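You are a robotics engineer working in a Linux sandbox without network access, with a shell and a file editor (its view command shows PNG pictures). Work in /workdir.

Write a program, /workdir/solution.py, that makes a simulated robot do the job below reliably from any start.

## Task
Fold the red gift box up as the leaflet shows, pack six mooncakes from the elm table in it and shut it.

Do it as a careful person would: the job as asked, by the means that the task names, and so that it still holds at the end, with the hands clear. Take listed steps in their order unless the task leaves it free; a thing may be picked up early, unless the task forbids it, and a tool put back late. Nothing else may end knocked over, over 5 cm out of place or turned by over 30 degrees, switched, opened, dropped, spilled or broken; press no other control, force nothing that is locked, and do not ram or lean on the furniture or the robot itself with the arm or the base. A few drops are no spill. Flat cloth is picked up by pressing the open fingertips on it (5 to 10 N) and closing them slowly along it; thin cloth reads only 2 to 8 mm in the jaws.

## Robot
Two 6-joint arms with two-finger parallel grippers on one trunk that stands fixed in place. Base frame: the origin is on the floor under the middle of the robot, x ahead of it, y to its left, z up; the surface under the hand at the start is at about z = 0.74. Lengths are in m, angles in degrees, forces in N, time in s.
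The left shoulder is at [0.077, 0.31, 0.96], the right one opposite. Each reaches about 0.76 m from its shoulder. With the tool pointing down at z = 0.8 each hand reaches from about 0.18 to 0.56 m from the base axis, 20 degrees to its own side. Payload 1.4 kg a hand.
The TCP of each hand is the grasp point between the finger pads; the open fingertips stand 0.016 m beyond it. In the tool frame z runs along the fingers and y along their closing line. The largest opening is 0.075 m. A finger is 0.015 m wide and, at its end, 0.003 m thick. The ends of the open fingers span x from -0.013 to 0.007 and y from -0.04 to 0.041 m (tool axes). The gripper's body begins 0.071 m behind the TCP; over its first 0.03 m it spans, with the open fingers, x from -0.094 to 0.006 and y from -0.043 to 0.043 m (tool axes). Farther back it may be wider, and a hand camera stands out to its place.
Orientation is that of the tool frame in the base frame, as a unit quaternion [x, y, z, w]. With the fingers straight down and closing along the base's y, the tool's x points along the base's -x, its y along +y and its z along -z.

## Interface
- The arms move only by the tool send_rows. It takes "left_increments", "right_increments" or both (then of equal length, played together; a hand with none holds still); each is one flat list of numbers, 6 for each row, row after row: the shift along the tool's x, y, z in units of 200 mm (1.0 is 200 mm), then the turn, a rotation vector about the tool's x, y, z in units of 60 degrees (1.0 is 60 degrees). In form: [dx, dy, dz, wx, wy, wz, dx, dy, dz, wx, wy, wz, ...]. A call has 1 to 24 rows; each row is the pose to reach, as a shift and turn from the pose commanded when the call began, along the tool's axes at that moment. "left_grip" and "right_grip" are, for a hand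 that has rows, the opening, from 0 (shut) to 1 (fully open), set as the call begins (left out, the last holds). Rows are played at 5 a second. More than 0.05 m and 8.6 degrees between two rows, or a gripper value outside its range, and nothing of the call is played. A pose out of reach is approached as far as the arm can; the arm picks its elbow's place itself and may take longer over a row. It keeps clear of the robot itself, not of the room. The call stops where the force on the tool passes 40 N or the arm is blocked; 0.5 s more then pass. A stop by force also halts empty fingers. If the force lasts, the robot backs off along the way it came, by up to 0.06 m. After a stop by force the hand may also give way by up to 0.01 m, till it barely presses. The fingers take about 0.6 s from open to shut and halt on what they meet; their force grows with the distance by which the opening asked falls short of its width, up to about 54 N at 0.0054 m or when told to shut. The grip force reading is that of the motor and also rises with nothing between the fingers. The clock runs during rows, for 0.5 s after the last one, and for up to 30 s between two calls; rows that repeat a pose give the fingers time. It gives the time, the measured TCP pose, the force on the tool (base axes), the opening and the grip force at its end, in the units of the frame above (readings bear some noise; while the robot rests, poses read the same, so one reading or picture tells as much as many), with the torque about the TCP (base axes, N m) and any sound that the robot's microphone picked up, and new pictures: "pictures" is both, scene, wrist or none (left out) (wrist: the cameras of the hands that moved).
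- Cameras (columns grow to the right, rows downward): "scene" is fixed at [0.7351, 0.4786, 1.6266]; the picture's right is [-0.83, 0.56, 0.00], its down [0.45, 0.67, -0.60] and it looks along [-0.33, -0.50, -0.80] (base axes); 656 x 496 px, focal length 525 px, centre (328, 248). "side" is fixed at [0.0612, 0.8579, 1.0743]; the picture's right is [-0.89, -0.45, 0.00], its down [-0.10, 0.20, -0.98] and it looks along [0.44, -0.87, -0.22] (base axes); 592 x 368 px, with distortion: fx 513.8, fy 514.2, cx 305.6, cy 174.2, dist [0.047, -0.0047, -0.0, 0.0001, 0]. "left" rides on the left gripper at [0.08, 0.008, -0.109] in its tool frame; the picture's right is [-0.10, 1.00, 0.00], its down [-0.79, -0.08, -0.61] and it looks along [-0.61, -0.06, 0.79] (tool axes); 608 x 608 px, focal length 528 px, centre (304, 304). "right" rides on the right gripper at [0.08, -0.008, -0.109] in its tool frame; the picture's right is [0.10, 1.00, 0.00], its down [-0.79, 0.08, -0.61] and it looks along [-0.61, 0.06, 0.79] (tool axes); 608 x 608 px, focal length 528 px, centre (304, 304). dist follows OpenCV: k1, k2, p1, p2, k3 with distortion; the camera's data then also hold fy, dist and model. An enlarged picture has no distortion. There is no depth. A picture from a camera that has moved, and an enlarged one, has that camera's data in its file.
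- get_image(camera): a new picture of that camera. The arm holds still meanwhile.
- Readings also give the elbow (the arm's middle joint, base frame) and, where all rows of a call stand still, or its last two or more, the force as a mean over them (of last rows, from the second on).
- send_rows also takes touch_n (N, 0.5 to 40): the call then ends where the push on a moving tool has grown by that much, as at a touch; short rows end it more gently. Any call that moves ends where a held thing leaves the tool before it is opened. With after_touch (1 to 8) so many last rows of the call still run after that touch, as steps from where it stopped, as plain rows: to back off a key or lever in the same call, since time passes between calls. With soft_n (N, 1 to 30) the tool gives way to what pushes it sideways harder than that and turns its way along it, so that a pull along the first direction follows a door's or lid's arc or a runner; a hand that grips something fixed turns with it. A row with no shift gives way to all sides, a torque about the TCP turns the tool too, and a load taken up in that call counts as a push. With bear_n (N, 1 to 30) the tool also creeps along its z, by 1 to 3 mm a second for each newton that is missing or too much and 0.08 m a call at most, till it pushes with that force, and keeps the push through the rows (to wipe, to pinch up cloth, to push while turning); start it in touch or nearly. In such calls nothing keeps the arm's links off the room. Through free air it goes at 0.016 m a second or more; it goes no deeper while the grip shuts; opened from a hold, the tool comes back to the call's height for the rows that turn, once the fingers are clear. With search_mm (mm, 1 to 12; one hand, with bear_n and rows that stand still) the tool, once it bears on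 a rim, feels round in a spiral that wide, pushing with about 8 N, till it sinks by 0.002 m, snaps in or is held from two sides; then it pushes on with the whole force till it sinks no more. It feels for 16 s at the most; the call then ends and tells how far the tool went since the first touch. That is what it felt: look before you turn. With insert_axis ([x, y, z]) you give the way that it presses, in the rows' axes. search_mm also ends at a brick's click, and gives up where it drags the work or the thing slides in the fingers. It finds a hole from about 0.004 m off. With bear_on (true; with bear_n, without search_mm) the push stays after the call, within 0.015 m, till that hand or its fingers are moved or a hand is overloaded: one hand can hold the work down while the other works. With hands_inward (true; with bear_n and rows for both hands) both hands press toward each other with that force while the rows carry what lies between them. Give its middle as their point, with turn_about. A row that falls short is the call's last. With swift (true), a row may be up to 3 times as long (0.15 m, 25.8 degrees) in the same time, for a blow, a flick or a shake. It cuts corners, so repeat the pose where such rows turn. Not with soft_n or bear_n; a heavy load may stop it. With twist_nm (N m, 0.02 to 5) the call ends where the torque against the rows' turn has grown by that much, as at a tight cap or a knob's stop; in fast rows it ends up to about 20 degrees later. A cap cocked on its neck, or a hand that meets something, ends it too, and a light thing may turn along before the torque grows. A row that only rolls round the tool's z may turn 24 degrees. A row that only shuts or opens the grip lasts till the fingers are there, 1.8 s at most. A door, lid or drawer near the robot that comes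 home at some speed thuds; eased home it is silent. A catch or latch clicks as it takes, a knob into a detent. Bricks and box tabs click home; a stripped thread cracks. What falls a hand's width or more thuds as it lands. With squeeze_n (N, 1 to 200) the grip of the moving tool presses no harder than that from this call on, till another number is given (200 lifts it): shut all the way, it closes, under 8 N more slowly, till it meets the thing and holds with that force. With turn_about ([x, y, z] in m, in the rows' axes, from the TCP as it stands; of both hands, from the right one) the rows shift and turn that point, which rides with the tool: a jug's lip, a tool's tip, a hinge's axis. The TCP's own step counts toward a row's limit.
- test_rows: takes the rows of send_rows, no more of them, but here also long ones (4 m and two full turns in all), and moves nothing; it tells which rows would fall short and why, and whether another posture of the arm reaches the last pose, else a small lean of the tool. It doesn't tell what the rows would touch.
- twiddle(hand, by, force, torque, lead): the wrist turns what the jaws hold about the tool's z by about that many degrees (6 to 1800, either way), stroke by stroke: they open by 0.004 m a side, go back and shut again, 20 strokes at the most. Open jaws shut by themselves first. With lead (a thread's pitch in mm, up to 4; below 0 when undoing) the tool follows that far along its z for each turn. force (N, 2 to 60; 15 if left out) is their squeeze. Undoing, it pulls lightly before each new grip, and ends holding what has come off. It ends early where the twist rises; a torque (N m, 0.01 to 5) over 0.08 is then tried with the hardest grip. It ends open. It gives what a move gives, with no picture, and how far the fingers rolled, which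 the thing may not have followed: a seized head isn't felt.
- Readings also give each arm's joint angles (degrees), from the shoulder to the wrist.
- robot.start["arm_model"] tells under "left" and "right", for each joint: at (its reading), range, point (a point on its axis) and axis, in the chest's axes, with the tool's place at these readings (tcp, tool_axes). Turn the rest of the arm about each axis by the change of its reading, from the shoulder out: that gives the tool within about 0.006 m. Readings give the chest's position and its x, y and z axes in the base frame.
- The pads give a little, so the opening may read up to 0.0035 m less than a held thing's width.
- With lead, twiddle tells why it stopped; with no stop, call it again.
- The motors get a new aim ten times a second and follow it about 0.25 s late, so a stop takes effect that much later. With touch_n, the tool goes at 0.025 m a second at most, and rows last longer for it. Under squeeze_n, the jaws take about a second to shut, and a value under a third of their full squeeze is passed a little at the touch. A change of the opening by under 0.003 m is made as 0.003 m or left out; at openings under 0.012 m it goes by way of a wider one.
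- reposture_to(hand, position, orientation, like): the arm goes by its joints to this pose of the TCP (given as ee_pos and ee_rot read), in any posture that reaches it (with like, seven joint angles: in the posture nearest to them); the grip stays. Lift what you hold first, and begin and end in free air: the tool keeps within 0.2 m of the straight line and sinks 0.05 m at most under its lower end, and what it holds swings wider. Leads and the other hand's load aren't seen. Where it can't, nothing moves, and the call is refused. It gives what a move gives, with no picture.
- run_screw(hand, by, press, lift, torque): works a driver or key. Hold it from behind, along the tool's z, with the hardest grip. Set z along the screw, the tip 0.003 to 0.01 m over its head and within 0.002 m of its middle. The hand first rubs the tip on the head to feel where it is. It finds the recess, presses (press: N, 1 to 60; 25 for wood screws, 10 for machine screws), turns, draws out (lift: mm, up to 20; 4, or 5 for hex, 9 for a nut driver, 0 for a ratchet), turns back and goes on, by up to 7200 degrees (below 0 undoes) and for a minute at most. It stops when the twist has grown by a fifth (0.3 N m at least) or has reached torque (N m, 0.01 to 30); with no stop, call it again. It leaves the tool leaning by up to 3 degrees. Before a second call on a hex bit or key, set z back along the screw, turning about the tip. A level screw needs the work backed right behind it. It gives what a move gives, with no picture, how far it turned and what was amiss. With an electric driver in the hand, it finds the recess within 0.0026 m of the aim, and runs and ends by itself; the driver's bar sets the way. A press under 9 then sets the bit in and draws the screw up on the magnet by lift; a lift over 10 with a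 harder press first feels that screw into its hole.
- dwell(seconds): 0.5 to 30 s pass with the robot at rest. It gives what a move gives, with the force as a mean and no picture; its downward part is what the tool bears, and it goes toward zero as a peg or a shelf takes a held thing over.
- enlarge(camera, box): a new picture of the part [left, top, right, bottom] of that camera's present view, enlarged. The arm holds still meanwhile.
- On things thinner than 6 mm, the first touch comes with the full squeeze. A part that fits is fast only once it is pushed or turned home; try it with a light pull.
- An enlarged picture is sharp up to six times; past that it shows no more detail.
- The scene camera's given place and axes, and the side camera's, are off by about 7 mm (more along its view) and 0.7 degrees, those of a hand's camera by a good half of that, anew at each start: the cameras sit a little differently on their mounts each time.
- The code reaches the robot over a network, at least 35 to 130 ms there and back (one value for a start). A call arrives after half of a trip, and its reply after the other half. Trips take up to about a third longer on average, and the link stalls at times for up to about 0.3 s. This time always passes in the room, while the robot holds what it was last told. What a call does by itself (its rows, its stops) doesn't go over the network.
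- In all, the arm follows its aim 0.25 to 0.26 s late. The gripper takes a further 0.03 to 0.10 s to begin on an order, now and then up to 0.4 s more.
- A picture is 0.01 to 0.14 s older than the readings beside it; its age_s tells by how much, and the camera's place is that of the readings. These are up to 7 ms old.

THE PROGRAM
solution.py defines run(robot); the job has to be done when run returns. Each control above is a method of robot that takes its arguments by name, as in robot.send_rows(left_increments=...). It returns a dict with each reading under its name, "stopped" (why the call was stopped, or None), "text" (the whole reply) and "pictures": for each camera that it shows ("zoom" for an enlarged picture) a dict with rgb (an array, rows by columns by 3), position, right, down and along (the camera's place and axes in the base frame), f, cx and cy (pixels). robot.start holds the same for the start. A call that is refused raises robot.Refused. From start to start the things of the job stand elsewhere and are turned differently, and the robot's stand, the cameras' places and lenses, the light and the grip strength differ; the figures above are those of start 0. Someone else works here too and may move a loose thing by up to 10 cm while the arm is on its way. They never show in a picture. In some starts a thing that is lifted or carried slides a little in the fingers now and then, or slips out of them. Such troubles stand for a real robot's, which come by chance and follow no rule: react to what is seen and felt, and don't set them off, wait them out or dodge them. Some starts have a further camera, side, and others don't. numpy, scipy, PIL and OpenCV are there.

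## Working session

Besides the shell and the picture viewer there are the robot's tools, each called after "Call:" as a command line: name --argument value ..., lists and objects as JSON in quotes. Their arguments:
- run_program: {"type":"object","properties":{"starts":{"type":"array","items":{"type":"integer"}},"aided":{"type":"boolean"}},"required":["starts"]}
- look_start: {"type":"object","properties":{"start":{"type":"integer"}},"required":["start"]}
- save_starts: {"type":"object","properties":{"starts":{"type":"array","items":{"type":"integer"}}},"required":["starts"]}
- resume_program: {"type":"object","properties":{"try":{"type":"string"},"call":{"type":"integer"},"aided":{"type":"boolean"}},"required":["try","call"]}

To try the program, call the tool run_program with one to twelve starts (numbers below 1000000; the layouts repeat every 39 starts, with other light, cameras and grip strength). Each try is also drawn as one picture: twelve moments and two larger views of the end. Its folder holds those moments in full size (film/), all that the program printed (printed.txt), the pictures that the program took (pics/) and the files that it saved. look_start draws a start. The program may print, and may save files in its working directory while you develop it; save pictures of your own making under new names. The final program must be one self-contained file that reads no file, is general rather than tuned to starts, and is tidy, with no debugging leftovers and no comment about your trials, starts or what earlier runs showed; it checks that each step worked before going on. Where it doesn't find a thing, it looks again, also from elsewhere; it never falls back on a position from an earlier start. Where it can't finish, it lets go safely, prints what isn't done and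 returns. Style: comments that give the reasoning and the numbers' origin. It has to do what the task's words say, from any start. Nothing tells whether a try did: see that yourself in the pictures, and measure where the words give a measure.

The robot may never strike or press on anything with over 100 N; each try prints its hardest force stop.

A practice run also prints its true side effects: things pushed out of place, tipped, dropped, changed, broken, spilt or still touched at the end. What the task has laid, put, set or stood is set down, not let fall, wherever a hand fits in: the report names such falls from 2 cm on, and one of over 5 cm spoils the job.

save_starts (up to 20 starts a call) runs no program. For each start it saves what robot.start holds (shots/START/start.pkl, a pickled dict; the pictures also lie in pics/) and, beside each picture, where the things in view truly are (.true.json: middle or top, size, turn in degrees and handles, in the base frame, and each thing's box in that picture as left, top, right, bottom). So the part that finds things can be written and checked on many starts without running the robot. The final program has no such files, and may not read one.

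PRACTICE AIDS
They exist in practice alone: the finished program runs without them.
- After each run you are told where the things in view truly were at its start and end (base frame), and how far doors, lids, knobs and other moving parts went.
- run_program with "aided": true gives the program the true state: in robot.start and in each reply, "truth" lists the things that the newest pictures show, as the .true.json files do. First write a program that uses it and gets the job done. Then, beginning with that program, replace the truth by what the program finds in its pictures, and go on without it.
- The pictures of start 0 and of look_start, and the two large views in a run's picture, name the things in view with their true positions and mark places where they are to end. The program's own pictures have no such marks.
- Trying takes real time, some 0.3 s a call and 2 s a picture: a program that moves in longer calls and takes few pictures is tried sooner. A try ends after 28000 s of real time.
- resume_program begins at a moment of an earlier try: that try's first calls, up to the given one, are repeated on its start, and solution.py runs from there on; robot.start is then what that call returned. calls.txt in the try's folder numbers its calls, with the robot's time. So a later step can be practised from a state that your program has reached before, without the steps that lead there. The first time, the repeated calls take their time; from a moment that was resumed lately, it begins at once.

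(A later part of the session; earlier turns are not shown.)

Call:
run_program --starts '[64,65,117,118,119,120,121,122,123,124]' --aided true

```text
start 64: the program ran to its end; ended at 1253 s after 664 calls; force stops 0; side effects: none; picture: runs/103_start64/film.png
truly, at the start (base frame, m): red gift box middle [0.469, 0.035, 0.741], turned 146.0 degrees; mooncake middle [0.422, 0.247, 0.753], turned -95.0 degrees; red gift box inside top [0.468, 0.033, 0.743], turned 146.0 degrees; mooncake middle [0.489, -0.279, 0.753], turned 10.0 degrees; mooncake middle [0.574, 0.227, 0.753], turned -7.0 degrees; mooncake middle [0.417, -0.337, 0.753], turned -79.0 degrees; mooncake middle [0.595, -0.231, 0.753], turned -7.0 degrees; mooncake middle [0.496, 0.308, 0.753], turned -29.0 degrees; red gift box lid flap middle [0.319, -0.189, 0.741], turned to 0.0 degrees (shut 90.0, open 0.0); wide green plug middle [0.372, 0.559, 0.744], turned -107.0 degrees; red gift box lid middle [0.366, -0.118, 0.741], turned to 0.0 degrees (shut 90.0, open 0.0); small green plug middle [0.414, 0.557, 0.744], turned 88.0 degrees; red gift box left lid wing middle [0.454, -0.181, 0.741], turned to 0.0 degrees (shut 90.0, open 0.0); green lead middle [0.393, 0.445, 0.742]; wide yellow plug middle [0.452, 0.559, 0.744], turned -21.0 degrees; red gift box right lid wing middle [0.276, -0.061, 0.741], turned to 0.0 degrees (shut 90.0, open 0.0)
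truly, at the end (base frame, m): red gift box middle [0.435, 0.055, 0.741], turned 164.0 degrees; mooncake middle [0.482, 0.006, 0.756], turned -51.0 degrees; red gift box inside top [0.434, 0.054, 0.743], turned 164.0 degrees; mooncake middle [0.502, 0.066, 0.756], turned -124.0 degrees; mooncake middle [0.431, 0.021, 0.756], turned -102.0 degrees; mooncake middle [0.444, 0.081, 0.756], turned 52.0 degrees; mooncake middle [0.372, 0.042, 0.756], turned 27.0 degrees; mooncake middle [0.389, 0.095, 0.756], turned 57.0 degrees; red gift box right front ear middle [0.385, 0.143, 0.762], turned to 89.5 degrees (shut 90.0, open 0.0); red gift box right side middle [0.342, 0.081, 0.762], turned to 89.6 degrees (shut 90.0, open 0.0); red gift box right lid wing middle [0.344, 0.077, 0.764], turned to 87.3 degrees (shut 90.0, open 0.0); red gift box wall top middle [0.454, 0.124, 0.783], turned to 83.5 degrees (shut 90.0, open 0.0); red gift box front wall middle [0.455, 0.127, 0.762], turned to 89.3 degrees (shut 90.0, open 0.0); red gift box inner wall middle [0.453, 0.12, 0.763], turned to 95.4 degrees (shut 90.0, open 0.0); red gift box lid flap middle [0.452, 0.116, 0.76], turned to 85.9 degrees (shut 90.0, open 0.0); green lead middle [0.393, 0.445, 0.742]
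truly, parts that move: red gift box lid flap turns from 90 (shut) to 0 (open) degrees: 0 at the start, 0 to 118.7 on the way, 85.9 at the end; red gift box lid turns from 90 (shut) to 0 (open) degrees: 0 at the start, -0.3 to 94 on the way, 94 at the end; red gift box left lid wing turns from 90 (shut) to 0 (open) degrees: 0 at the start, -0.5 to 144.9 on the way, 87.3 at the end; red gift box right lid wing turns from 90 (shut) to 0 (open) degrees: 0 at the start, 0 to 143.9 on the way, 87.3 at the end; red gift box back wall turns from 90 (shut) to 0 (open) degrees: -0 at the start, -0.7 to 91.3 on the way, 89 at the end; red gift box right front ear turns from 90 (shut) to 0 (open) degrees: 0 at the start, -21.1 to 146.8 on the way, 89.5 at the end; red gift box right side turns from 90 (shut) to 0 (open) degrees: 0 at the start, 0 to 145.2 on the way, 89.6 at the end; red gift box right back ear turns from 90 (shut) to 0 (open) degrees: 0 at the start, -21.5 to 146.7 on the way, 92.2 at the end
('side', -1): the right jaws don't hold what they should
RollFront: the tabs haven't clicked
RollFront: the tabs haven't clicked
cake 4: the right jaws don't hold what they should

start 65: the program ran to its end; ended at 999 s after 531 calls; force stops 0; side effects: none; picture: runs/103_start65/film.png
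truly, at the start (base frame, m): red gift box middle [0.404, -0.036, 0.741], turned 175.0 degrees; mooncake middle [0.617, 0.141, 0.753], turned -21.0 degrees; red gift box inside top [0.404, -0.037, 0.743], turned 175.0 degrees; mooncake middle [0.403, -0.392, 0.753], turned -69.0 degrees; mooncake middle [0.499, -0.369, 0.753], turned -5.0 degrees; mooncake middle [0.345, 0.212, 0.753], turned -72.0 degrees; mooncake middle [0.676, -0.295, 0.753], turned 32.0 degrees; mooncake middle [0.433, 0.211, 0.753], turned -11.0 degrees; wide green plug middle [0.372, 0.509, 0.744], turned -107.0 degrees; small green plug middle [0.414, 0.507, 0.744], turned 88.0 degrees; red gift box lid middle [0.388, -0.219, 0.741], turned to 0.0 degrees (shut 90.0, open 0.0); red gift box back wall middle [0.396, -0.13, 0.741], turned to -0.0 degrees (shut 90.0, open 0.0); red gift box right lid wing middle [0.281, -0.213, 0.741], turned to 0.0 degrees (shut 90.0, open 0.0); wide yellow plug middle [0.452, 0.509, 0.744], turned -21.0 degrees; red gift box right back ear middle [0.28, -0.119, 0.741], turned to 0.0 degrees (shut 90.0, open 0.0); green lead middle [0.393, 0.395, 0.742]
truly, at the end (base frame, m): red gift box middle [0.421, 0.062, 0.741], turned 170.0 degrees; mooncake middle [0.476, 0.014, 0.756], turned -118.0 degrees; red gift box inside top [0.42, 0.061, 0.743], turned 170.0 degrees; mooncake middle [0.485, 0.07, 0.756], turned -82.0 degrees; mooncake middle [0.42, 0.027, 0.756], turned -134.0 degrees; mooncake middle [0.428, 0.086, 0.756], turned 8.0 degrees; mooncake middle [0.358, 0.038, 0.756], turned 65.0 degrees; mooncake middle [0.369, 0.094, 0.756], turned 106.0 degrees; red gift box right front ear middle [0.363, 0.145, 0.762], turned to 89.5 degrees (shut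 90.0, open 0.0); red gift box wall top middle [0.433, 0.132, 0.783], turned to 81.5 degrees (shut 90.0, open 0.0); red gift box front wall middle [0.434, 0.136, 0.762], turned to 89.3 degrees (shut 90.0, open 0.0); red gift box inner wall middle [0.432, 0.129, 0.763], turned to 97.3 degrees (shut 90.0, open 0.0); red gift box right side middle [0.326, 0.079, 0.762], turned to 89.6 degrees (shut 90.0, open 0.0); red gift box lid flap middle [0.432, 0.124, 0.76], turned to 85.3 degrees (shut 90.0, open 0.0); red gift box right lid wing middle [0.329, 0.074, 0.764], turned to 87.3 degrees (shut 90.0, open 0.0); green lead middle [0.393, 0.395, 0.742]
truly, parts that move: red gift box lid turns from 90 (shut) to 0 (open) degrees: 0 at the start, -1.8 to 94.5 on the way, 94.5 at the end; red gift box back wall turns from 90 (shut) to 0 (open) degrees: -0 at the start, -4 to 91.3 on the way, 88.7 at the end; red gift box right lid wing turns from 90 (shut) to 0 (open) degrees: 0 at the start, 0 to 143.3 on the way, 87.3 at the end; red gift box right back ear turns from 90 (shut) to 0 (open) degrees: 0 at the start, -21.9 to 146.7 on the way, 91.8 at the end; red gift box lid flap turns from 90 (shut) to 0 (open) degrees: 0 at the start, 0 to 119.4 on the way, 85.3 at the end; red gift box right side turns from 90 (shut) to 0 (open) degrees: 0 at the start, 0 to 145.4 on the way, 89.6 at the end; red gift box left lid wing turns from 90 (shut) to 0 (open) degrees: 0 at the start, 0 to 145 on the way, 87.3 at the end; red gift box wall top turns from 90 (shut) to 0 (open) degrees: -0 at the start, -0.2 to 115.2 on the way, 81.5 at the end

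start 117: the program ran to its end; ended at 1283 s after 640 calls; force stops 0; side effects: none; picture: runs/103_start117/film.png
truly, at the start (base frame, m): red gift box middle [0.502, 0.014, 0.741], turned 146.0 degrees; mooncake middle [0.606, -0.395, 0.753], turned 0.0 degrees; red gift box inside top [0.501, 0.012, 0.743], turned 146.0 degrees; mooncake middle [0.502, 0.252, 0.753], turned -53.0 degrees; mooncake middle [0.332, 0.2, 0.753], turned -66.0 degrees; mooncake middle [0.467, -0.327, 0.753], turned -20.0 degrees; mooncake middle [0.598, 0.234, 0.753], turned 2.0 degrees; mooncake middle [0.388, -0.348, 0.753], turned -32.0 degrees; red gift box lid flap middle [0.35, -0.208, 0.741], turned to 0.0 degrees (shut 90.0, open 0.0); red gift box right back ear middle [0.353, 0.002, 0.741], turned to 0.0 degrees (shut 90.0, open 0.0); red gift box right side middle [0.406, 0.08, 0.741], turned to 0.0 degrees (shut 90.0, open 0.0); red gift box lid middle [0.398, -0.138, 0.741], turned to 0.0 degrees (shut 90.0, open 0.0); red gift box left lid wing middle [0.485, -0.201, 0.741], turned to 0.0 degrees (shut 90.0, open 0.0); red gift box right lid wing middle [0.308, -0.08, 0.741], turned to 0.0 degrees (shut 90.0, open 0.0); red gift box right front ear middle [0.46, 0.159, 0.741], turned to 0.0 degrees (shut 90.0, open 0.0); red gift box back wall middle [0.449, -0.064, 0.741], turned to -0.0 degrees (shut 90.0, open 0.0)
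truly, at the end (base frame, m): red gift box middle [0.397, 0.253, 0.741], turned 169.0 degrees; mooncake middle [0.45, 0.195, 0.756], turned -36.0 degrees; red gift box inside top [0.397, 0.252, 0.743], turned 169.0 degrees; mooncake middle [0.459, 0.246, 0.756], turned -62.0 degrees; mooncake middle [0.391, 0.203, 0.756], turned -164.0 degrees; mooncake middle [0.422, 0.281, 0.756], turned -62.0 degrees; mooncake middle [0.333, 0.22, 0.756], turned 50.0 degrees; mooncake middle [0.345, 0.274, 0.756], turned 92.0 degrees; red gift box right lid wing middle [0.284, 0.168, 0.843], turned to 79.2 degrees (shut 90.0, open 0.0); red gift box right side middle [0.302, 0.272, 0.762], turned to 88.7 degrees (shut 90.0, open 0.0); red gift box right front ear middle [0.341, 0.337, 0.763], turned to 89.5 degrees (shut 90.0, open 0.0); red gift box lid flap middle [0.373, 0.132, 0.915], turned to 58.3 degrees (shut 90.0, open 0.0); red gift box wall top middle [0.411, 0.323, 0.783], turned to 87.3 degrees (shut 90.0, open 0.0); red gift box right back ear middle [0.311, 0.197, 0.762], turned to 87.2 degrees (shut 90.0, open 0.0); red gift box inner wall middle [0.411, 0.319, 0.763], turned to 91.7 degrees (shut 90.0, open 0.0); red gift box front wall middle [0.412, 0.326, 0.762], turned to 89.3 degrees (shut 90.0, open 0.0)
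truly, parts that move: red gift box lid flap turns from 90 (shut) to 0 (open) degrees: 0 at the start, 0 to 129.4 on the way, 58.3 at the end; red gift box right back ear turns from 90 (shut) to 0 (open) degrees: 0 at the start, -20.4 to 146.9 on the way, 87.2 at the end; red gift box right side turns from 90 (shut) to 0 (open) degrees: 0 at the start, 0 to 144.8 on the way, 88.7 at the end; red gift box lid turns from 90 (shut) to 0 (open) degrees: 0 at the start, -1.3 to 79.2 on the way, 34.2 at the end; red gift box left lid wing turns from 90 (shut) to 0 (open) degrees: 0 at the start, -0.2 to 145.2 on the way, 69.7 at the end; red gift box right lid wing turns from 90 (shut) to 0 (open) degrees: 0 at the start, 0 to 143 on the way, 79.2 at the end; red gift box right front ear turns from 90 (shut) to 0 (open) degrees: 0 at the start, -19.9 to 146.9 on the way, 89.5 at the end; red gift box back wall turns from 90 (shut) to 0 (open) degrees: -0 at the start, -0.7 to 91.3 on the way, 42.7 at the end
('wing', -1): no way is free
ShutLid: the box isn't where it was
('wing', -1): no way is free
('wing', -1): no way is free
('wing', -1): no way is free
('wing', -1): no way is free
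('wing', -1): no way is free
Not done: ('wing', -1) doesn't work out.

start 118: the program ran to its end; ended at 1008 s after 528 calls; force stops 0; side effects: none; picture: runs/103_start118/film.png
truly, at the start (base frame, m): red gift box middle [0.494, 0.066, 0.741], turned -157.0 degrees; mooncake middle [0.676, 0.338, 0.753], turned -5.0 degrees; red gift box inside top [0.495, 0.065, 0.743], turned -157.0 degrees; mooncake middle [0.532, 0.292, 0.753], turned -56.0 degrees; mooncake middle [0.38, 0.31, 0.753], turned -88.0 degrees; mooncake middle [0.54, -0.277, 0.753], turned -25.0 degrees; mooncake middle [0.661, -0.288, 0.753], turned 48.0 degrees; mooncake middle [0.375, -0.226, 0.753], turned -69.0 degrees; red gift box right back ear middle [0.423, -0.066, 0.741], turned to 0.0 degrees (shut 90.0, open 0.0); wide green plug middle [0.422, 0.609, 0.744], turned -107.0 degrees; red gift box right side middle [0.386, 0.021, 0.741], turned to 0.0 degrees (shut 90.0, open 0.0); green lead middle [0.443, 0.495, 0.742]; red gift box right lid wing middle [0.467, -0.148, 0.741], turned to 0.0 degrees (shut 90.0, open 0.0); small green plug middle [0.464, 0.607, 0.744], turned 88.0 degrees; wide yellow plug middle [0.502, 0.609, 0.744], turned -21.0 degrees; red gift box right front ear middle [0.349, 0.11, 0.741], turned to 0.0 degrees (shut 90.0, open 0.0)
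truly, at the end (base frame, m): red gift box middle [0.428, 0.081, 0.741], turned 172.0 degrees; mooncake middle [0.37, 0.058, 0.756], turned -143.0 degrees; red gift box inside top [0.427, 0.079, 0.743], turned 172.0 degrees; mooncake middle [0.478, 0.037, 0.756], turned -101.0 degrees; mooncake middle [0.492, 0.095, 0.756], turned 153.0 degrees; mooncake middle [0.42, 0.046, 0.756], turned -28.0 degrees; mooncake middle [0.432, 0.098, 0.756], turned 41.0 degrees; mooncake middle [0.375, 0.114, 0.756], turned 93.0 degrees; red gift box right front ear middle [0.367, 0.161, 0.762], turned to 89.5 degrees (shut 90.0, open 0.0); red gift box right side middle [0.332, 0.094, 0.762], turned to 89.6 degrees (shut 90.0, open 0.0); red gift box right lid wing middle [0.335, 0.089, 0.764], turned to 87.3 degrees (shut 90.0, open 0.0); red gift box wall top middle [0.438, 0.151, 0.783], turned to 83.2 degrees (shut 90.0, open 0.0); red gift box front wall middle [0.438, 0.154, 0.762], turned to 89.3 degrees (shut 90.0, open 0.0); red gift box inner wall middle [0.437, 0.147, 0.763], turned to 95.7 degrees (shut 90.0, open 0.0); red gift box lid flap middle [0.437, 0.143, 0.76], turned to 84.9 degrees (shut 90.0, open 0.0); red gift box right back ear middle [0.345, 0.021, 0.762], turned to 90.8 degrees (shut 90.0, open 0.0)
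truly, parts that move: red gift box right back ear turns from 90 (shut) to 0 (open) degrees: 0 at the start, -22.6 to 145 on the way, 90.8 at the end; red gift box right side turns from 90 (shut) to 0 (open) degrees: 0 at the start, 0 to 145.7 on the way, 89.6 at the end; red gift box right lid wing turns from 90 (shut) to 0 (open) degrees: 0 at the start, 0 to 143 on the way, 87.3 at the end; red gift box right front ear turns from 90 (shut) to 0 (open) degrees: 0 at the start, -22.1 to 145.9 on the way, 89.5 at the end; red gift box lid turns from 90 (shut) to 0 (open) degrees: 0 at the start, -0.2 to 94.8 on the way, 94.8 at the end; red gift box back wall turns from 90 (shut) to 0 (open) degrees: -0 at the start, -3.1 to 90.7 on the way, 88.6 at the end; red gift box inner wall turns from 90 (shut) to 0 (open) degrees: 0 at the start, 0 to 110.6 on the way, 95.7 at the end; red gift box lid flap turns from 90 (shut) to 0 (open) degrees: 0 at the start, 0 to 121.1 on the way, 84.9 at the end

start 119: the program ran to its end; ended at 1158 s after 604 calls; force stops 0; side effects: none; picture: runs/103_start119/film.png
truly, at the start (base frame, m): red gift box middle [0.461, -0.022, 0.741], turned -165.0 degrees; mooncake middle [0.468, -0.371, 0.753], turned -34.0 degrees; red gift box inside top [0.461, -0.024, 0.743], turned -165.0 degrees; mooncake middle [0.377, -0.34, 0.753], turned -49.0 degrees; mooncake middle [0.498, 0.226, 0.753], turned -32.0 degrees; mooncake middle [0.381, 0.237, 0.753], turned -118.0 degrees; mooncake middle [0.584, 0.17, 0.753], turned -11.0 degrees; mooncake middle [0.566, -0.359, 0.753], turned -2.0 degrees; red gift box right back ear middle [0.372, -0.143, 0.741], turned to 0.0 degrees (shut 90.0, open 0.0);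 red gift box right side middle [0.347, -0.053, 0.741], turned to 0.0 degrees (shut 90.0, open 0.0); red gift box right lid wing middle [0.405, -0.231, 0.741], turned to 0.0 degrees (shut 90.0, open 0.0); wide green plug middle [0.372, 0.509, 0.744], turned -107.0 degrees; green lead middle [0.393, 0.395, 0.742]; small green plug middle [0.414, 0.507, 0.744], turned 88.0 degrees; red gift box back wall middle [0.485, -0.114, 0.741], turned to -0.0 degrees (shut 90.0, open 0.0); red gift box right front ear middle [0.323, 0.041, 0.741], turned to 0.0 degrees (shut 90.0, open 0.0)
truly, at the end (base frame, m): red gift box middle [0.408, 0.06, 0.741], turned 165.0 degrees; mooncake middle [0.461, 0.005, 0.756], turned -44.0 degrees; red gift box inside top [0.407, 0.059, 0.743], turned 165.0 degrees; mooncake middle [0.467, 0.064, 0.756], turned -99.0 degrees; mooncake middle [0.406, 0.028, 0.756], turned -19.0 degrees; mooncake middle [0.415, 0.083, 0.756], turned 36.0 degrees; mooncake middle [0.348, 0.044, 0.756], turned 80.0 degrees; mooncake middle [0.36, 0.099, 0.756], turned 69.0 degrees; red gift box right front ear middle [0.357, 0.147, 0.762], turned to 89.5 degrees (shut 90.0, open 0.0); red gift box right side middle [0.314, 0.085, 0.762], turned to 89.6 degrees (shut 90.0, open 0.0); red gift box wall top middle [0.426, 0.129, 0.783], turned to 81.4 degrees (shut 90.0, open 0.0); red gift box right lid wing middle [0.317, 0.08, 0.764], turned to 87.3 degrees (shut 90.0, open 0.0); red gift box front wall middle [0.427, 0.132, 0.762], turned to 89.3 degrees (shut 90.0, open 0.0); red gift box inner wall middle [0.425, 0.125, 0.763], turned to 97.5 degrees (shut 90.0, open 0.0); red gift box lid flap middle [0.424, 0.122, 0.76], turned to 86.6 degrees (shut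 90.0, open 0.0); green lead middle [0.393, 0.395, 0.742]
truly, parts that move: red gift box right back ear turns from 90 (shut) to 0 (open) degrees: 0 at the start, -20 to 146.6 on the way, 93.2 at the end; red gift box right side turns from 90 (shut) to 0 (open) degrees: 0 at the start, 0 to 144.6 on the way, 89.6 at the end; red gift box right lid wing turns from 90 (shut) to 0 (open) degrees: 0 at the start, 0 to 143.9 on the way, 87.3 at the end; red gift box back wall turns from 90 (shut) to 0 (open) degrees: -0 at the start, -1.6 to 90.7 on the way, 89.7 at the end; red gift box right front ear turns from 90 (shut) to 0 (open) degrees: 0 at the start, -19.5 to 146.9 on the way, 89.5 at the end; red gift box lid turns from 90 (shut) to 0 (open) degrees: 0 at the start, -0.2 to 93.4 on the way, 93.4 at the end; red gift box inner wall turns from 90 (shut) to 0 (open) degrees: 0 at the start, -0.1 to 111.1 on the way, 97.5 at the end; red gift box wall top turns from 90 (shut) to 0 (open) degrees: -0 at the start, -0 to 114.9 on the way, 81.4 at the end
RollFront: the tabs haven't clicked

start 120: the program ran to its end; ended at 979 s after 493 calls; force stops 0; side effects: none; picture: runs/103_start120/film.png
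truly, at the start (base frame, m): red gift box middle [0.36, -0.035, 0.741], turned -168.0 degrees; mooncake middle [0.397, -0.413, 0.753], turned 9.0 degrees; red gift box inside top [0.361, -0.036, 0.743], turned -168.0 degrees; mooncake middle [0.271, -0.362, 0.753], turned -62.0 degrees; mooncake middle [0.478, -0.385, 0.753], turned 19.0 degrees; mooncake middle [0.269, 0.192, 0.753], turned -98.0 degrees; mooncake middle [0.347, 0.198, 0.753], turned -50.0 degrees; mooncake middle [0.532, 0.181, 0.753], turned -4.0 degrees; red gift box right front ear middle [0.226, 0.036, 0.741], turned to 0.0 degrees (shut 90.0, open 0.0); red gift box wall top middle [0.336, 0.081, 0.741], turned to -0.0 degrees (shut 90.0, open 0.0); red gift box front wall middle [0.341, 0.058, 0.741], turned to -0.0 degrees (shut 90.0, open 0.0); red gift box inner wall middle [0.331, 0.104, 0.741], turned to 0.0 degrees (shut 90.0, open 0.0); red gift box right side middle [0.246, -0.059, 0.741], turned to 0.0 degrees (shut 90.0, open 0.0); red gift box right lid wing middle [0.294, -0.24, 0.741], turned to 0.0 degrees (shut 90.0, open 0.0); red gift box lid middle [0.398, -0.215, 0.741], turned to 0.0 degrees (shut 90.0, open 0.0); red gift box lid flap middle [0.416, -0.298, 0.741], turned to 0.0 degrees (shut 90.0, open 0.0)
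truly, at the end (base frame, m): red gift box middle [0.413, 0.048, 0.741], turned -177.0 degrees; mooncake middle [0.474, 0.015, 0.756], turned 23.0 degrees; red gift box inside top [0.413, 0.046, 0.743], turned -177.0 degrees; mooncake middle [0.469, 0.075, 0.756], turned -146.0 degrees; mooncake middle [0.414, 0.014, 0.756], turned -157.0 degrees; mooncake middle [0.411, 0.068, 0.756], turned 156.0 degrees; mooncake middle [0.356, 0.008, 0.756], turned 101.0 degrees; mooncake middle [0.357, 0.067, 0.756], turned 45.0 degrees; red gift box right front ear middle [0.338, 0.114, 0.762], turned to 89.5 degrees (shut 90.0, open 0.0); red gift box wall top middle [0.409, 0.119, 0.783], turned to 80.8 degrees (shut 90.0, open 0.0); green lead middle [0.293, 0.395, 0.742]; red gift box front wall middle [0.409, 0.122, 0.762], turned to 89.4 degrees (shut 90.0, open 0.0); red gift box inner wall middle [0.409, 0.115, 0.763], turned to 98.1 degrees (shut 90.0, open 0.0); yellow lead middle [0.373, 0.395, 0.742]; red gift box lid flap middle [0.409, 0.111, 0.76], turned to 86.0 degrees (shut 90.0, open 0.0); red gift box right side middle [0.316, 0.042, 0.762], turned to 89.6 degrees (shut 90.0, open 0.0)
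truly, parts that move: red gift box right front ear turns from 90 (shut) to 0 (open) degrees: 0 at the start, -22.9 to 145 on the way, 89.5 at the end; red gift box wall top turns from 90 (shut) to 0 (open) degrees: -0 at the start, -0.1 to 114.1 on the way, 80.8 at the end; red gift box front wall turns from 90 (shut) to 0 (open) degrees: -0 at the start, -5.1 to 91.5 on the way, 89.4 at the end; red gift box inner wall turns from 90 (shut) to 0 (open) degrees: 0 at the start, -0.1 to 110.1 on the way, 98.1 at the end; red gift box right side turns from 90 (shut) to 0 (open) degrees: 0 at the start, 0 to 145.9 on the way, 89.6 at the end; red gift box right lid wing turns from 90 (shut) to 0 (open) degrees: 0 at the start, 0 to 143.7 on the way, 87.3 at the end; red gift box lid turns from 90 (shut) to 0 (open) degrees: 0 at the start, -1.6 to 93.9 on the way, 93.9 at the end; red gift box lid flap turns from 90 (shut) to 0 (open) degrees: 0 at the start, 0 to 118.5 on the way, 86 at the end

start 121: the program ran to its end; ended at 906 s after 479 calls; force stops 0; side effects: none; picture: runs/103_start121/film.png
truly, at the start (base frame, m): red gift box middle [0.331, -0.004, 0.741], turned -150.0 degrees; mooncake middle [0.464, 0.241, 0.753], turned 18.0 degrees; red gift box inside top [0.332, -0.005, 0.743], turned -150.0 degrees; mooncake middle [0.394, -0.388, 0.753], turned -14.0 degrees; mooncake middle [0.318, 0.231, 0.753], turned -89.0 degrees; mooncake middle [0.323, -0.401, 0.753], turned -1.0 degrees; mooncake middle [0.256, -0.248, 0.753], turned -44.0 degrees; mooncake middle [0.386, 0.26, 0.753], turned -10.0 degrees; red gift box right lid wing middle [0.332, -0.219, 0.741], turned to 0.0 degrees (shut 90.0, open 0.0); red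 gift box right back ear middle [0.277, -0.143, 0.741], turned to 0.0 degrees (shut 90.0, open 0.0); red gift box lid middle [0.423, -0.163, 0.741], turned to 0.0 degrees (shut 90.0, open 0.0); red gift box lid flap middle [0.466, -0.237, 0.741], turned to 0.0 degrees (shut 90.0, open 0.0); red gift box back wall middle [0.379, -0.086, 0.741], turned to -0.0 degrees (shut 90.0, open 0.0); red gift box front wall middle [0.284, 0.079, 0.741], turned to -0.0 degrees (shut 90.0, open 0.0); red gift box wall top middle [0.272, 0.099, 0.741], turned to -0.0 degrees (shut 90.0, open 0.0); red gift box inner wall middle [0.261, 0.12, 0.741], turned to 0.0 degrees (shut 90.0, open 0.0)
truly, at the end (base frame, m): red gift box middle [0.431, 0.034, 0.741], turned 164.0 degrees; mooncake middle [0.48, -0.018, 0.756], turned 51.0 degrees; red gift box inside top [0.431, 0.032, 0.743], turned 164.0 degrees; mooncake middle [0.494, 0.039, 0.756], turned -146.0 degrees; mooncake middle [0.425, -0.003, 0.756], turned -14.0 degrees; mooncake middle [0.438, 0.054, 0.756], turned 108.0 degrees; mooncake middle [0.366, 0.017, 0.756], turned 132.0 degrees; mooncake middle [0.386, 0.074, 0.756], turned 57.0 degrees; red gift box right front ear middle [0.382, 0.122, 0.762], turned to 89.5 degrees (shut 90.0, open 0.0); red gift box wall top middle [0.451, 0.102, 0.783], turned to 82.8 degrees (shut 90.0, open 0.0); green lead middle [0.293, 0.395, 0.742]; yellow lead middle [0.373, 0.395, 0.742]; red gift box front wall middle [0.451, 0.105, 0.762], turned to 89.3 degrees (shut 90.0, open 0.0); red gift box right side middle [0.338, 0.06, 0.762], turned to 89.6 degrees (shut 90.0, open 0.0); red gift box inner wall middle [0.449, 0.098, 0.763], turned to 96.2 degrees (shut 90.0, open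 0.0); red gift box right lid wing middle [0.341, 0.055, 0.764], turned to 87.3 degrees (shut 90.0, open 0.0)
truly, parts that move: red gift box right lid wing turns from 90 (shut) to 0 (open) degrees: 0 at the start, 0 to 143.5 on the way, 87.3 at the end; red gift box right back ear turns from 90 (shut) to 0 (open) degrees: 0 at the start, -19.6 to 146 on the way, 91.8 at the end; red gift box lid turns from 90 (shut) to 0 (open) degrees: 0 at the start, 0 to 94.7 on the way, 94.7 at the end; red gift box lid flap turns from 90 (shut) to 0 (open) degrees: 0 at the start, -1 to 118.6 on the way, 85.1 at the end; red gift box back wall turns from 90 (shut) to 0 (open) degrees: -0 at the start, -0.5 to 91.1 on the way, 88.5 at the end; red gift box front wall turns from 90 (shut) to 0 (open) degrees: -0 at the start, -0.6 to 90.7 on the way, 89.3 at the end; red gift box wall top turns from 90 (shut) to 0 (open) degrees: -0 at the start, -0.1 to 113.6 on the way, 82.8 at the end; red gift box inner wall turns from 90 (shut) to 0 (open) degrees: 0 at the start, -0.1 to 104.6 on the way, 96.2 at the end

start 122: the program ran to its end; ended at 1077 s after 557 calls; force stops 0; side effects: none; picture: runs/103_start122/film.png
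truly, at the start (base frame, m): red gift box middle [0.489, 0.034, 0.741], turned 177.0 degrees; mooncake middle [0.38, 0.276, 0.753], turned -67.0 degrees; red gift box inside top [0.489, 0.032, 0.743], turned 177.0 degrees; mooncake middle [0.512, 0.303, 0.753], turned -12.0 degrees; mooncake middle [0.547, -0.307, 0.753], turned -17.0 degrees; mooncake middle [0.461, -0.312, 0.753], turned -73.0 degrees; mooncake middle [0.592, 0.319, 0.753], turned 35.0 degrees; mooncake middle [0.669, -0.322, 0.753], turned 31.0 degrees; red gift box right lid wing middle [0.372, -0.147, 0.741], turned to 0.0 degrees (shut 90.0, open 0.0); red gift box right back ear middle [0.367, -0.053, 0.741], turned to 0.0 degrees (shut 90.0, open 0.0); red gift box lid middle [0.479, -0.15, 0.741], turned to 0.0 degrees (shut 90.0, open 0.0); red gift box right front ear middle [0.378, 0.137, 0.741], turned to 0.0 degrees (shut 90.0, open 0.0); red gift box lid flap middle [0.474, -0.235, 0.741], turned to 0.0 degrees (shut 90.0, open 0.0); red gift box right side middle [0.372, 0.041, 0.741], turned to 0.0 degrees (shut 90.0, open 0.0); red gift box back wall middle [0.484, -0.06, 0.741], turned to -0.0 degrees (shut 90.0, open 0.0); red gift box front wall middle [0.494, 0.129, 0.741], turned to -0.0 degrees (shut 90.0, open 0.0)
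truly, at the end (base frame, m): red gift box middle [0.411, 0.112, 0.741], turned 178.0 degrees; mooncake middle [0.467, 0.075, 0.756], turned -49.0 degrees; red gift box inside top [0.411, 0.11, 0.743], turned 178.0 degrees; mooncake middle [0.471, 0.131, 0.756], turned -32.0 degrees; mooncake middle [0.416, 0.071, 0.756], turned -165.0 degrees; mooncake middle [0.41, 0.134, 0.756], turned 23.0 degrees; mooncake middle [0.353, 0.08, 0.756], turned -16.0 degrees; mooncake middle [0.354, 0.135, 0.756], turned 113.0 degrees; red gift box right front ear middle [0.342, 0.185, 0.763], turned to 89.5 degrees (shut 90.0, open 0.0); red gift box right lid wing middle [0.315, 0.038, 0.843], turned to 84.9 degrees (shut 90.0, open 0.0); red gift box lid flap middle [0.408, 0.044, 0.914], turned to 70.6 degrees (shut 90.0, open 0.0); red gift box wall top middle [0.413, 0.183, 0.783], turned to 81.0 degrees (shut 90.0, open 0.0); red gift box right side middle [0.314, 0.115, 0.762], turned to 88.6 degrees (shut 90.0, open 0.0); red gift box front wall middle [0.413, 0.186, 0.762], turned to 89.3 degrees (shut 90.0, open 0.0); red gift box inner wall middle [0.413, 0.179, 0.763], turned to 97.8 degrees (shut 90.0, open 0.0); red gift box lid middle [0.408, 0.02, 0.842], turned to 46.2 degrees (shut 90.0, open 0.0)
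truly, parts that move: red gift box right lid wing turns from 90 (shut) to 0 (open) degrees: 0 at the start, 0 to 143.9 on the way, 84.9 at the end; red gift box right back ear turns from 90 (shut) to 0 (open) degrees: 0 at the start, -18.8 to 146.6 on the way, 87.2 at the end; red gift box lid turns from 90 (shut) to 0 (open) degrees: 0 at the start, -1 to 81.4 on the way, 46.2 at the end; red gift box right front ear turns from 90 (shut) to 0 (open) degrees: 0 at the start, -18.3 to 146.9 on the way, 89.5 at the end; red gift box lid flap turns from 90 (shut) to 0 (open) degrees: 0 at the start, 0 to 119.4 on the way, 70.6 at the end; red gift box right side turns from 90 (shut) to 0 (open) degrees: 0 at the start, 0 to 144.2 on the way, 88.6 at the end; red gift box back wall turns from 90 (shut) to 0 (open) degrees: -0 at the start, -0 to 90.9 on the way, 61.8 at the end; red gift box front wall turns from 90 (shut) to 0 (open) degrees: -0 at the start, -2 to 91 on the way, 89.3 at the end
cake 4: a cake isn't where it was
('wing', -1): no way is free
('wing', -1): no way is free
('wing', -1): no way is free
('wing', -1): no way is free
('wing', -1): no way is free
('wing', -1): no way is free
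Not done: ('wing', -1) doesn't work out.

start 123: the program ran to its end; ended at 1116 s after 571 calls; force stops 1, the hardest at 40 N; side effects: none; picture: runs/103_start123/film.png
truly, at the start (base frame, m): red gift box middle [0.43, 0.036, 0.741], turned -170.0 degrees; mooncake middle [0.393, -0.344, 0.753], turned -77.0 degrees; red gift box inside top [0.431, 0.034, 0.743], turned -170.0 degrees; mooncake middle [0.483, -0.316, 0.753], turned -51.0 degrees; mooncake middle [0.343, 0.265, 0.753], turned -108.0 degrees; mooncake middle [0.602, 0.174, 0.753], turned -31.0 degrees; mooncake middle [0.555, 0.275, 0.753], turned 20.0 degrees; mooncake middle [0.642, -0.189, 0.753], turned 1.0 degrees; wide green plug middle [0.372, 0.559, 0.744], turned -107.0 degrees; small green plug middle [0.414, 0.557, 0.744], turned 88.0 degrees; green lead middle [0.393, 0.445, 0.742]; wide yellow plug middle [0.452, 0.559, 0.744], turned -21.0 degrees; small yellow plug middle [0.494, 0.557, 0.744], turned 83.0 degrees; yellow lead middle [0.473, 0.445, 0.742]; red gift box right lid wing middle [0.358, -0.167, 0.741], turned to 0.0 degrees (shut 90.0, open 0.0); red gift box right back ear middle [0.332, -0.078, 0.741], turned to 0.0 degrees (shut 90.0, open 0.0)
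truly, at the end (base frame, m): red gift box middle [0.424, 0.06, 0.741], turned 170.0 degrees; mooncake middle [0.476, 0.015, 0.756], turned -11.0 degrees; red gift box inside top [0.424, 0.058, 0.743], turned 170.0 degrees; mooncake middle [0.483, 0.079, 0.756], turned -92.0 degrees; mooncake middle [0.428, 0.019, 0.756], turned 146.0 degrees; mooncake middle [0.431, 0.085, 0.756], turned 16.0 degrees; mooncake middle [0.366, 0.033, 0.756], turned -54.0 degrees; mooncake middle [0.376, 0.097, 0.756], turned 56.0 degrees; red gift box right front ear middle [0.366, 0.142, 0.762], turned to 89.5 degrees (shut 90.0, open 0.0); red gift box right side middle [0.329, 0.076, 0.762], turned to 89.6 degrees (shut 90.0, open 0.0); red gift box wall top middle [0.436, 0.13, 0.783], turned to 81.2 degrees (shut 90.0, open 0.0); red gift box right lid wing middle [0.332, 0.071, 0.764], turned to 87.3 degrees (shut 90.0, open 0.0); red gift box front wall middle [0.436, 0.133, 0.762], turned to 89.3 degrees (shut 90.0, open 0.0); red gift box inner wall middle [0.435, 0.126, 0.763], turned to 97.7 degrees (shut 90.0, open 0.0); red gift box lid flap middle [0.435, 0.122, 0.76], turned to 85.9 degrees (shut 90.0, open 0.0); red gift box lid middle [0.423, 0.054, 0.779], turned to 94.0 degrees (shut 90.0, open 0.0)
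truly, parts that move: red gift box right lid wing turns from 90 (shut) to 0 (open) degrees: 0 at the start, 0 to 143.2 on the way, 87.3 at the end; red gift box right back ear turns from 90 (shut) to 0 (open) degrees: 0 at the start, -26.3 to 146.8 on the way, 92.1 at the end; red gift box lid turns from 90 (shut) to 0 (open) degrees: 0 at the start, -0.2 to 94 on the way, 94 at the end; red gift box right front ear turns from 90 (shut) to 0 (open) degrees: 0 at the start, -25.8 to 146.7 on the way, 89.5 at the end; red gift box lid flap turns from 90 (shut) to 0 (open) degrees: 0 at the start, -8.2 to 119.8 on the way, 85.9 at the end; red gift box inner wall turns from 90 (shut) to 0 (open) degrees: 0 at the start, 0 to 110.8 on the way, 97.7 at the end; red gift box back wall turns from 90 (shut) to 0 (open) degrees: -0 at the start, -3.9 to 91.2 on the way, 88.9 at the end; red gift box wall top turns from 90 (shut) to 0 (open) degrees: -0 at the start, -0.1 to 115.7 on the way, 81.2 at the end
RollFront: stopped in row 2 (left hand): the force on the tool passed its limit at 40 N (the readings are from after the stop); the commanded pose is now the measured one

start 124: the program ran to its end; ended at 1090 s after 547 calls; force stops 0; side effects: none; picture: runs/103_start124/film.png
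truly, at the start (base frame, m): red gift box middle [0.37, -0.085, 0.741], turned 154.0 degrees; mooncake middle [0.366, 0.163, 0.753], turned -94.0 degrees; red gift box inside top [0.369, -0.087, 0.743], turned 154.0 degrees; mooncake middle [0.452, 0.213, 0.753], turned 25.0 degrees; mooncake middle [0.456, 0.127, 0.753], turned -53.0 degrees; mooncake middle [0.469, -0.456, 0.753], turned 34.0 degrees; mooncake middle [0.453, -0.366, 0.753], turned -25.0 degrees; mooncake middle [0.335, -0.444, 0.753], turned -52.0 degrees; red gift box right side middle [0.265, -0.033, 0.741], turned to 0.0 degrees (shut 90.0, open 0.0); red gift box right front ear middle [0.308, 0.053, 0.741], turned to 0.0 degrees (shut 90.0, open 0.0); red gift box front wall middle [0.412, 0.0, 0.741], turned to -0.0 degrees (shut 90.0, open 0.0); red gift box right back ear middle [0.223, -0.117, 0.741], turned to 0.0 degrees (shut 90.0, open 0.0); red gift box wall top middle [0.423, 0.021, 0.741], turned to -0.0 degrees (shut 90.0, open 0.0); red gift box back wall middle [0.328, -0.17, 0.741], turned to -0.0 degrees (shut 90.0, open 0.0); red gift box inner wall middle [0.433, 0.042, 0.741], turned to 0.0 degrees (shut 90.0, open 0.0); red gift box lid middle [0.288, -0.25, 0.741], turned to -0.0 degrees (shut 90.0, open 0.0)
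truly, at the end (base frame, m): red gift box middle [0.426, 0.031, 0.741], turned 162.0 degrees; mooncake middle [0.469, -0.02, 0.756], turned -9.0 degrees; red gift box inside top [0.425, 0.03, 0.743], turned 162.0 degrees; mooncake middle [0.487, 0.035, 0.756], turned -96.0 degrees; mooncake middle [0.419, -0.006, 0.756], turned -20.0 degrees; mooncake middle [0.437, 0.055, 0.756], turned -72.0 degrees; mooncake middle [0.362, 0.019, 0.756], turned -8.0 degrees; mooncake middle [0.382, 0.073, 0.756], turned 47.0 degrees; green lead middle [0.343, 0.345, 0.742]; red gift box right front ear middle [0.381, 0.121, 0.762], turned to 89.5 degrees (shut 90.0, open 0.0); yellow lead middle [0.423, 0.345, 0.742]; red gift box right side middle [0.334, 0.062, 0.762], turned to 89.6 degrees (shut 90.0, open 0.0); red gift box right lid wing middle [0.337, 0.057, 0.764], turned to 87.3 degrees (shut 90.0, open 0.0); red gift box wall top middle [0.448, 0.099, 0.783], turned to 83.9 degrees (shut 90.0, open 0.0); wide green plug middle [0.322, 0.459, 0.744], turned -107.0 degrees; red gift box front wall middle [0.449, 0.102, 0.762], turned to 89.3 degrees (shut 90.0, open 0.0)
truly, parts that move: red gift box right side turns from 90 (shut) to 0 (open) degrees: 0 at the start, 0 to 145.6 on the way, 89.6 at the end; red gift box right front ear turns from 90 (shut) to 0 (open) degrees: 0 at the start, -22.1 to 145.7 on the way, 89.5 at the end; red gift box front wall turns from 90 (shut) to 0 (open) degrees: -0 at the start, -0.6 to 90.7 on the way, 89.3 at the end; red gift box right back ear turns from 90 (shut) to 0 (open) degrees: 0 at the start, -22.6 to 146.5 on the way, 91.3 at the end; red gift box wall top turns from 90 (shut) to 0 (open) degrees: -0 at the start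, -0.1 to 115.9 on the way, 83.9 at the end; red gift box back wall turns from 90 (shut) to 0 (open) degrees: -0 at the start, -2.3 to 91.4 on the way, 88.3 at the end; red gift box inner wall turns from 90 (shut) to 0 (open) degrees: 0 at the start, 0 to 99.6 on the way, 95.1 at the end; red gift box lid turns from 90 (shut) to 0 (open) degrees: -0 at the start, -2 to 94.6 on the way, 94.6 at the end
cake 5: the right jaws don't hold what they should
cake 5: stopped in row 9 (right hand): the arm was blocked; the commanded pose is now the measured one
cake 6: stopped in row 9 (right hand): the arm was blocked; the commanded pose is now the measured one
```

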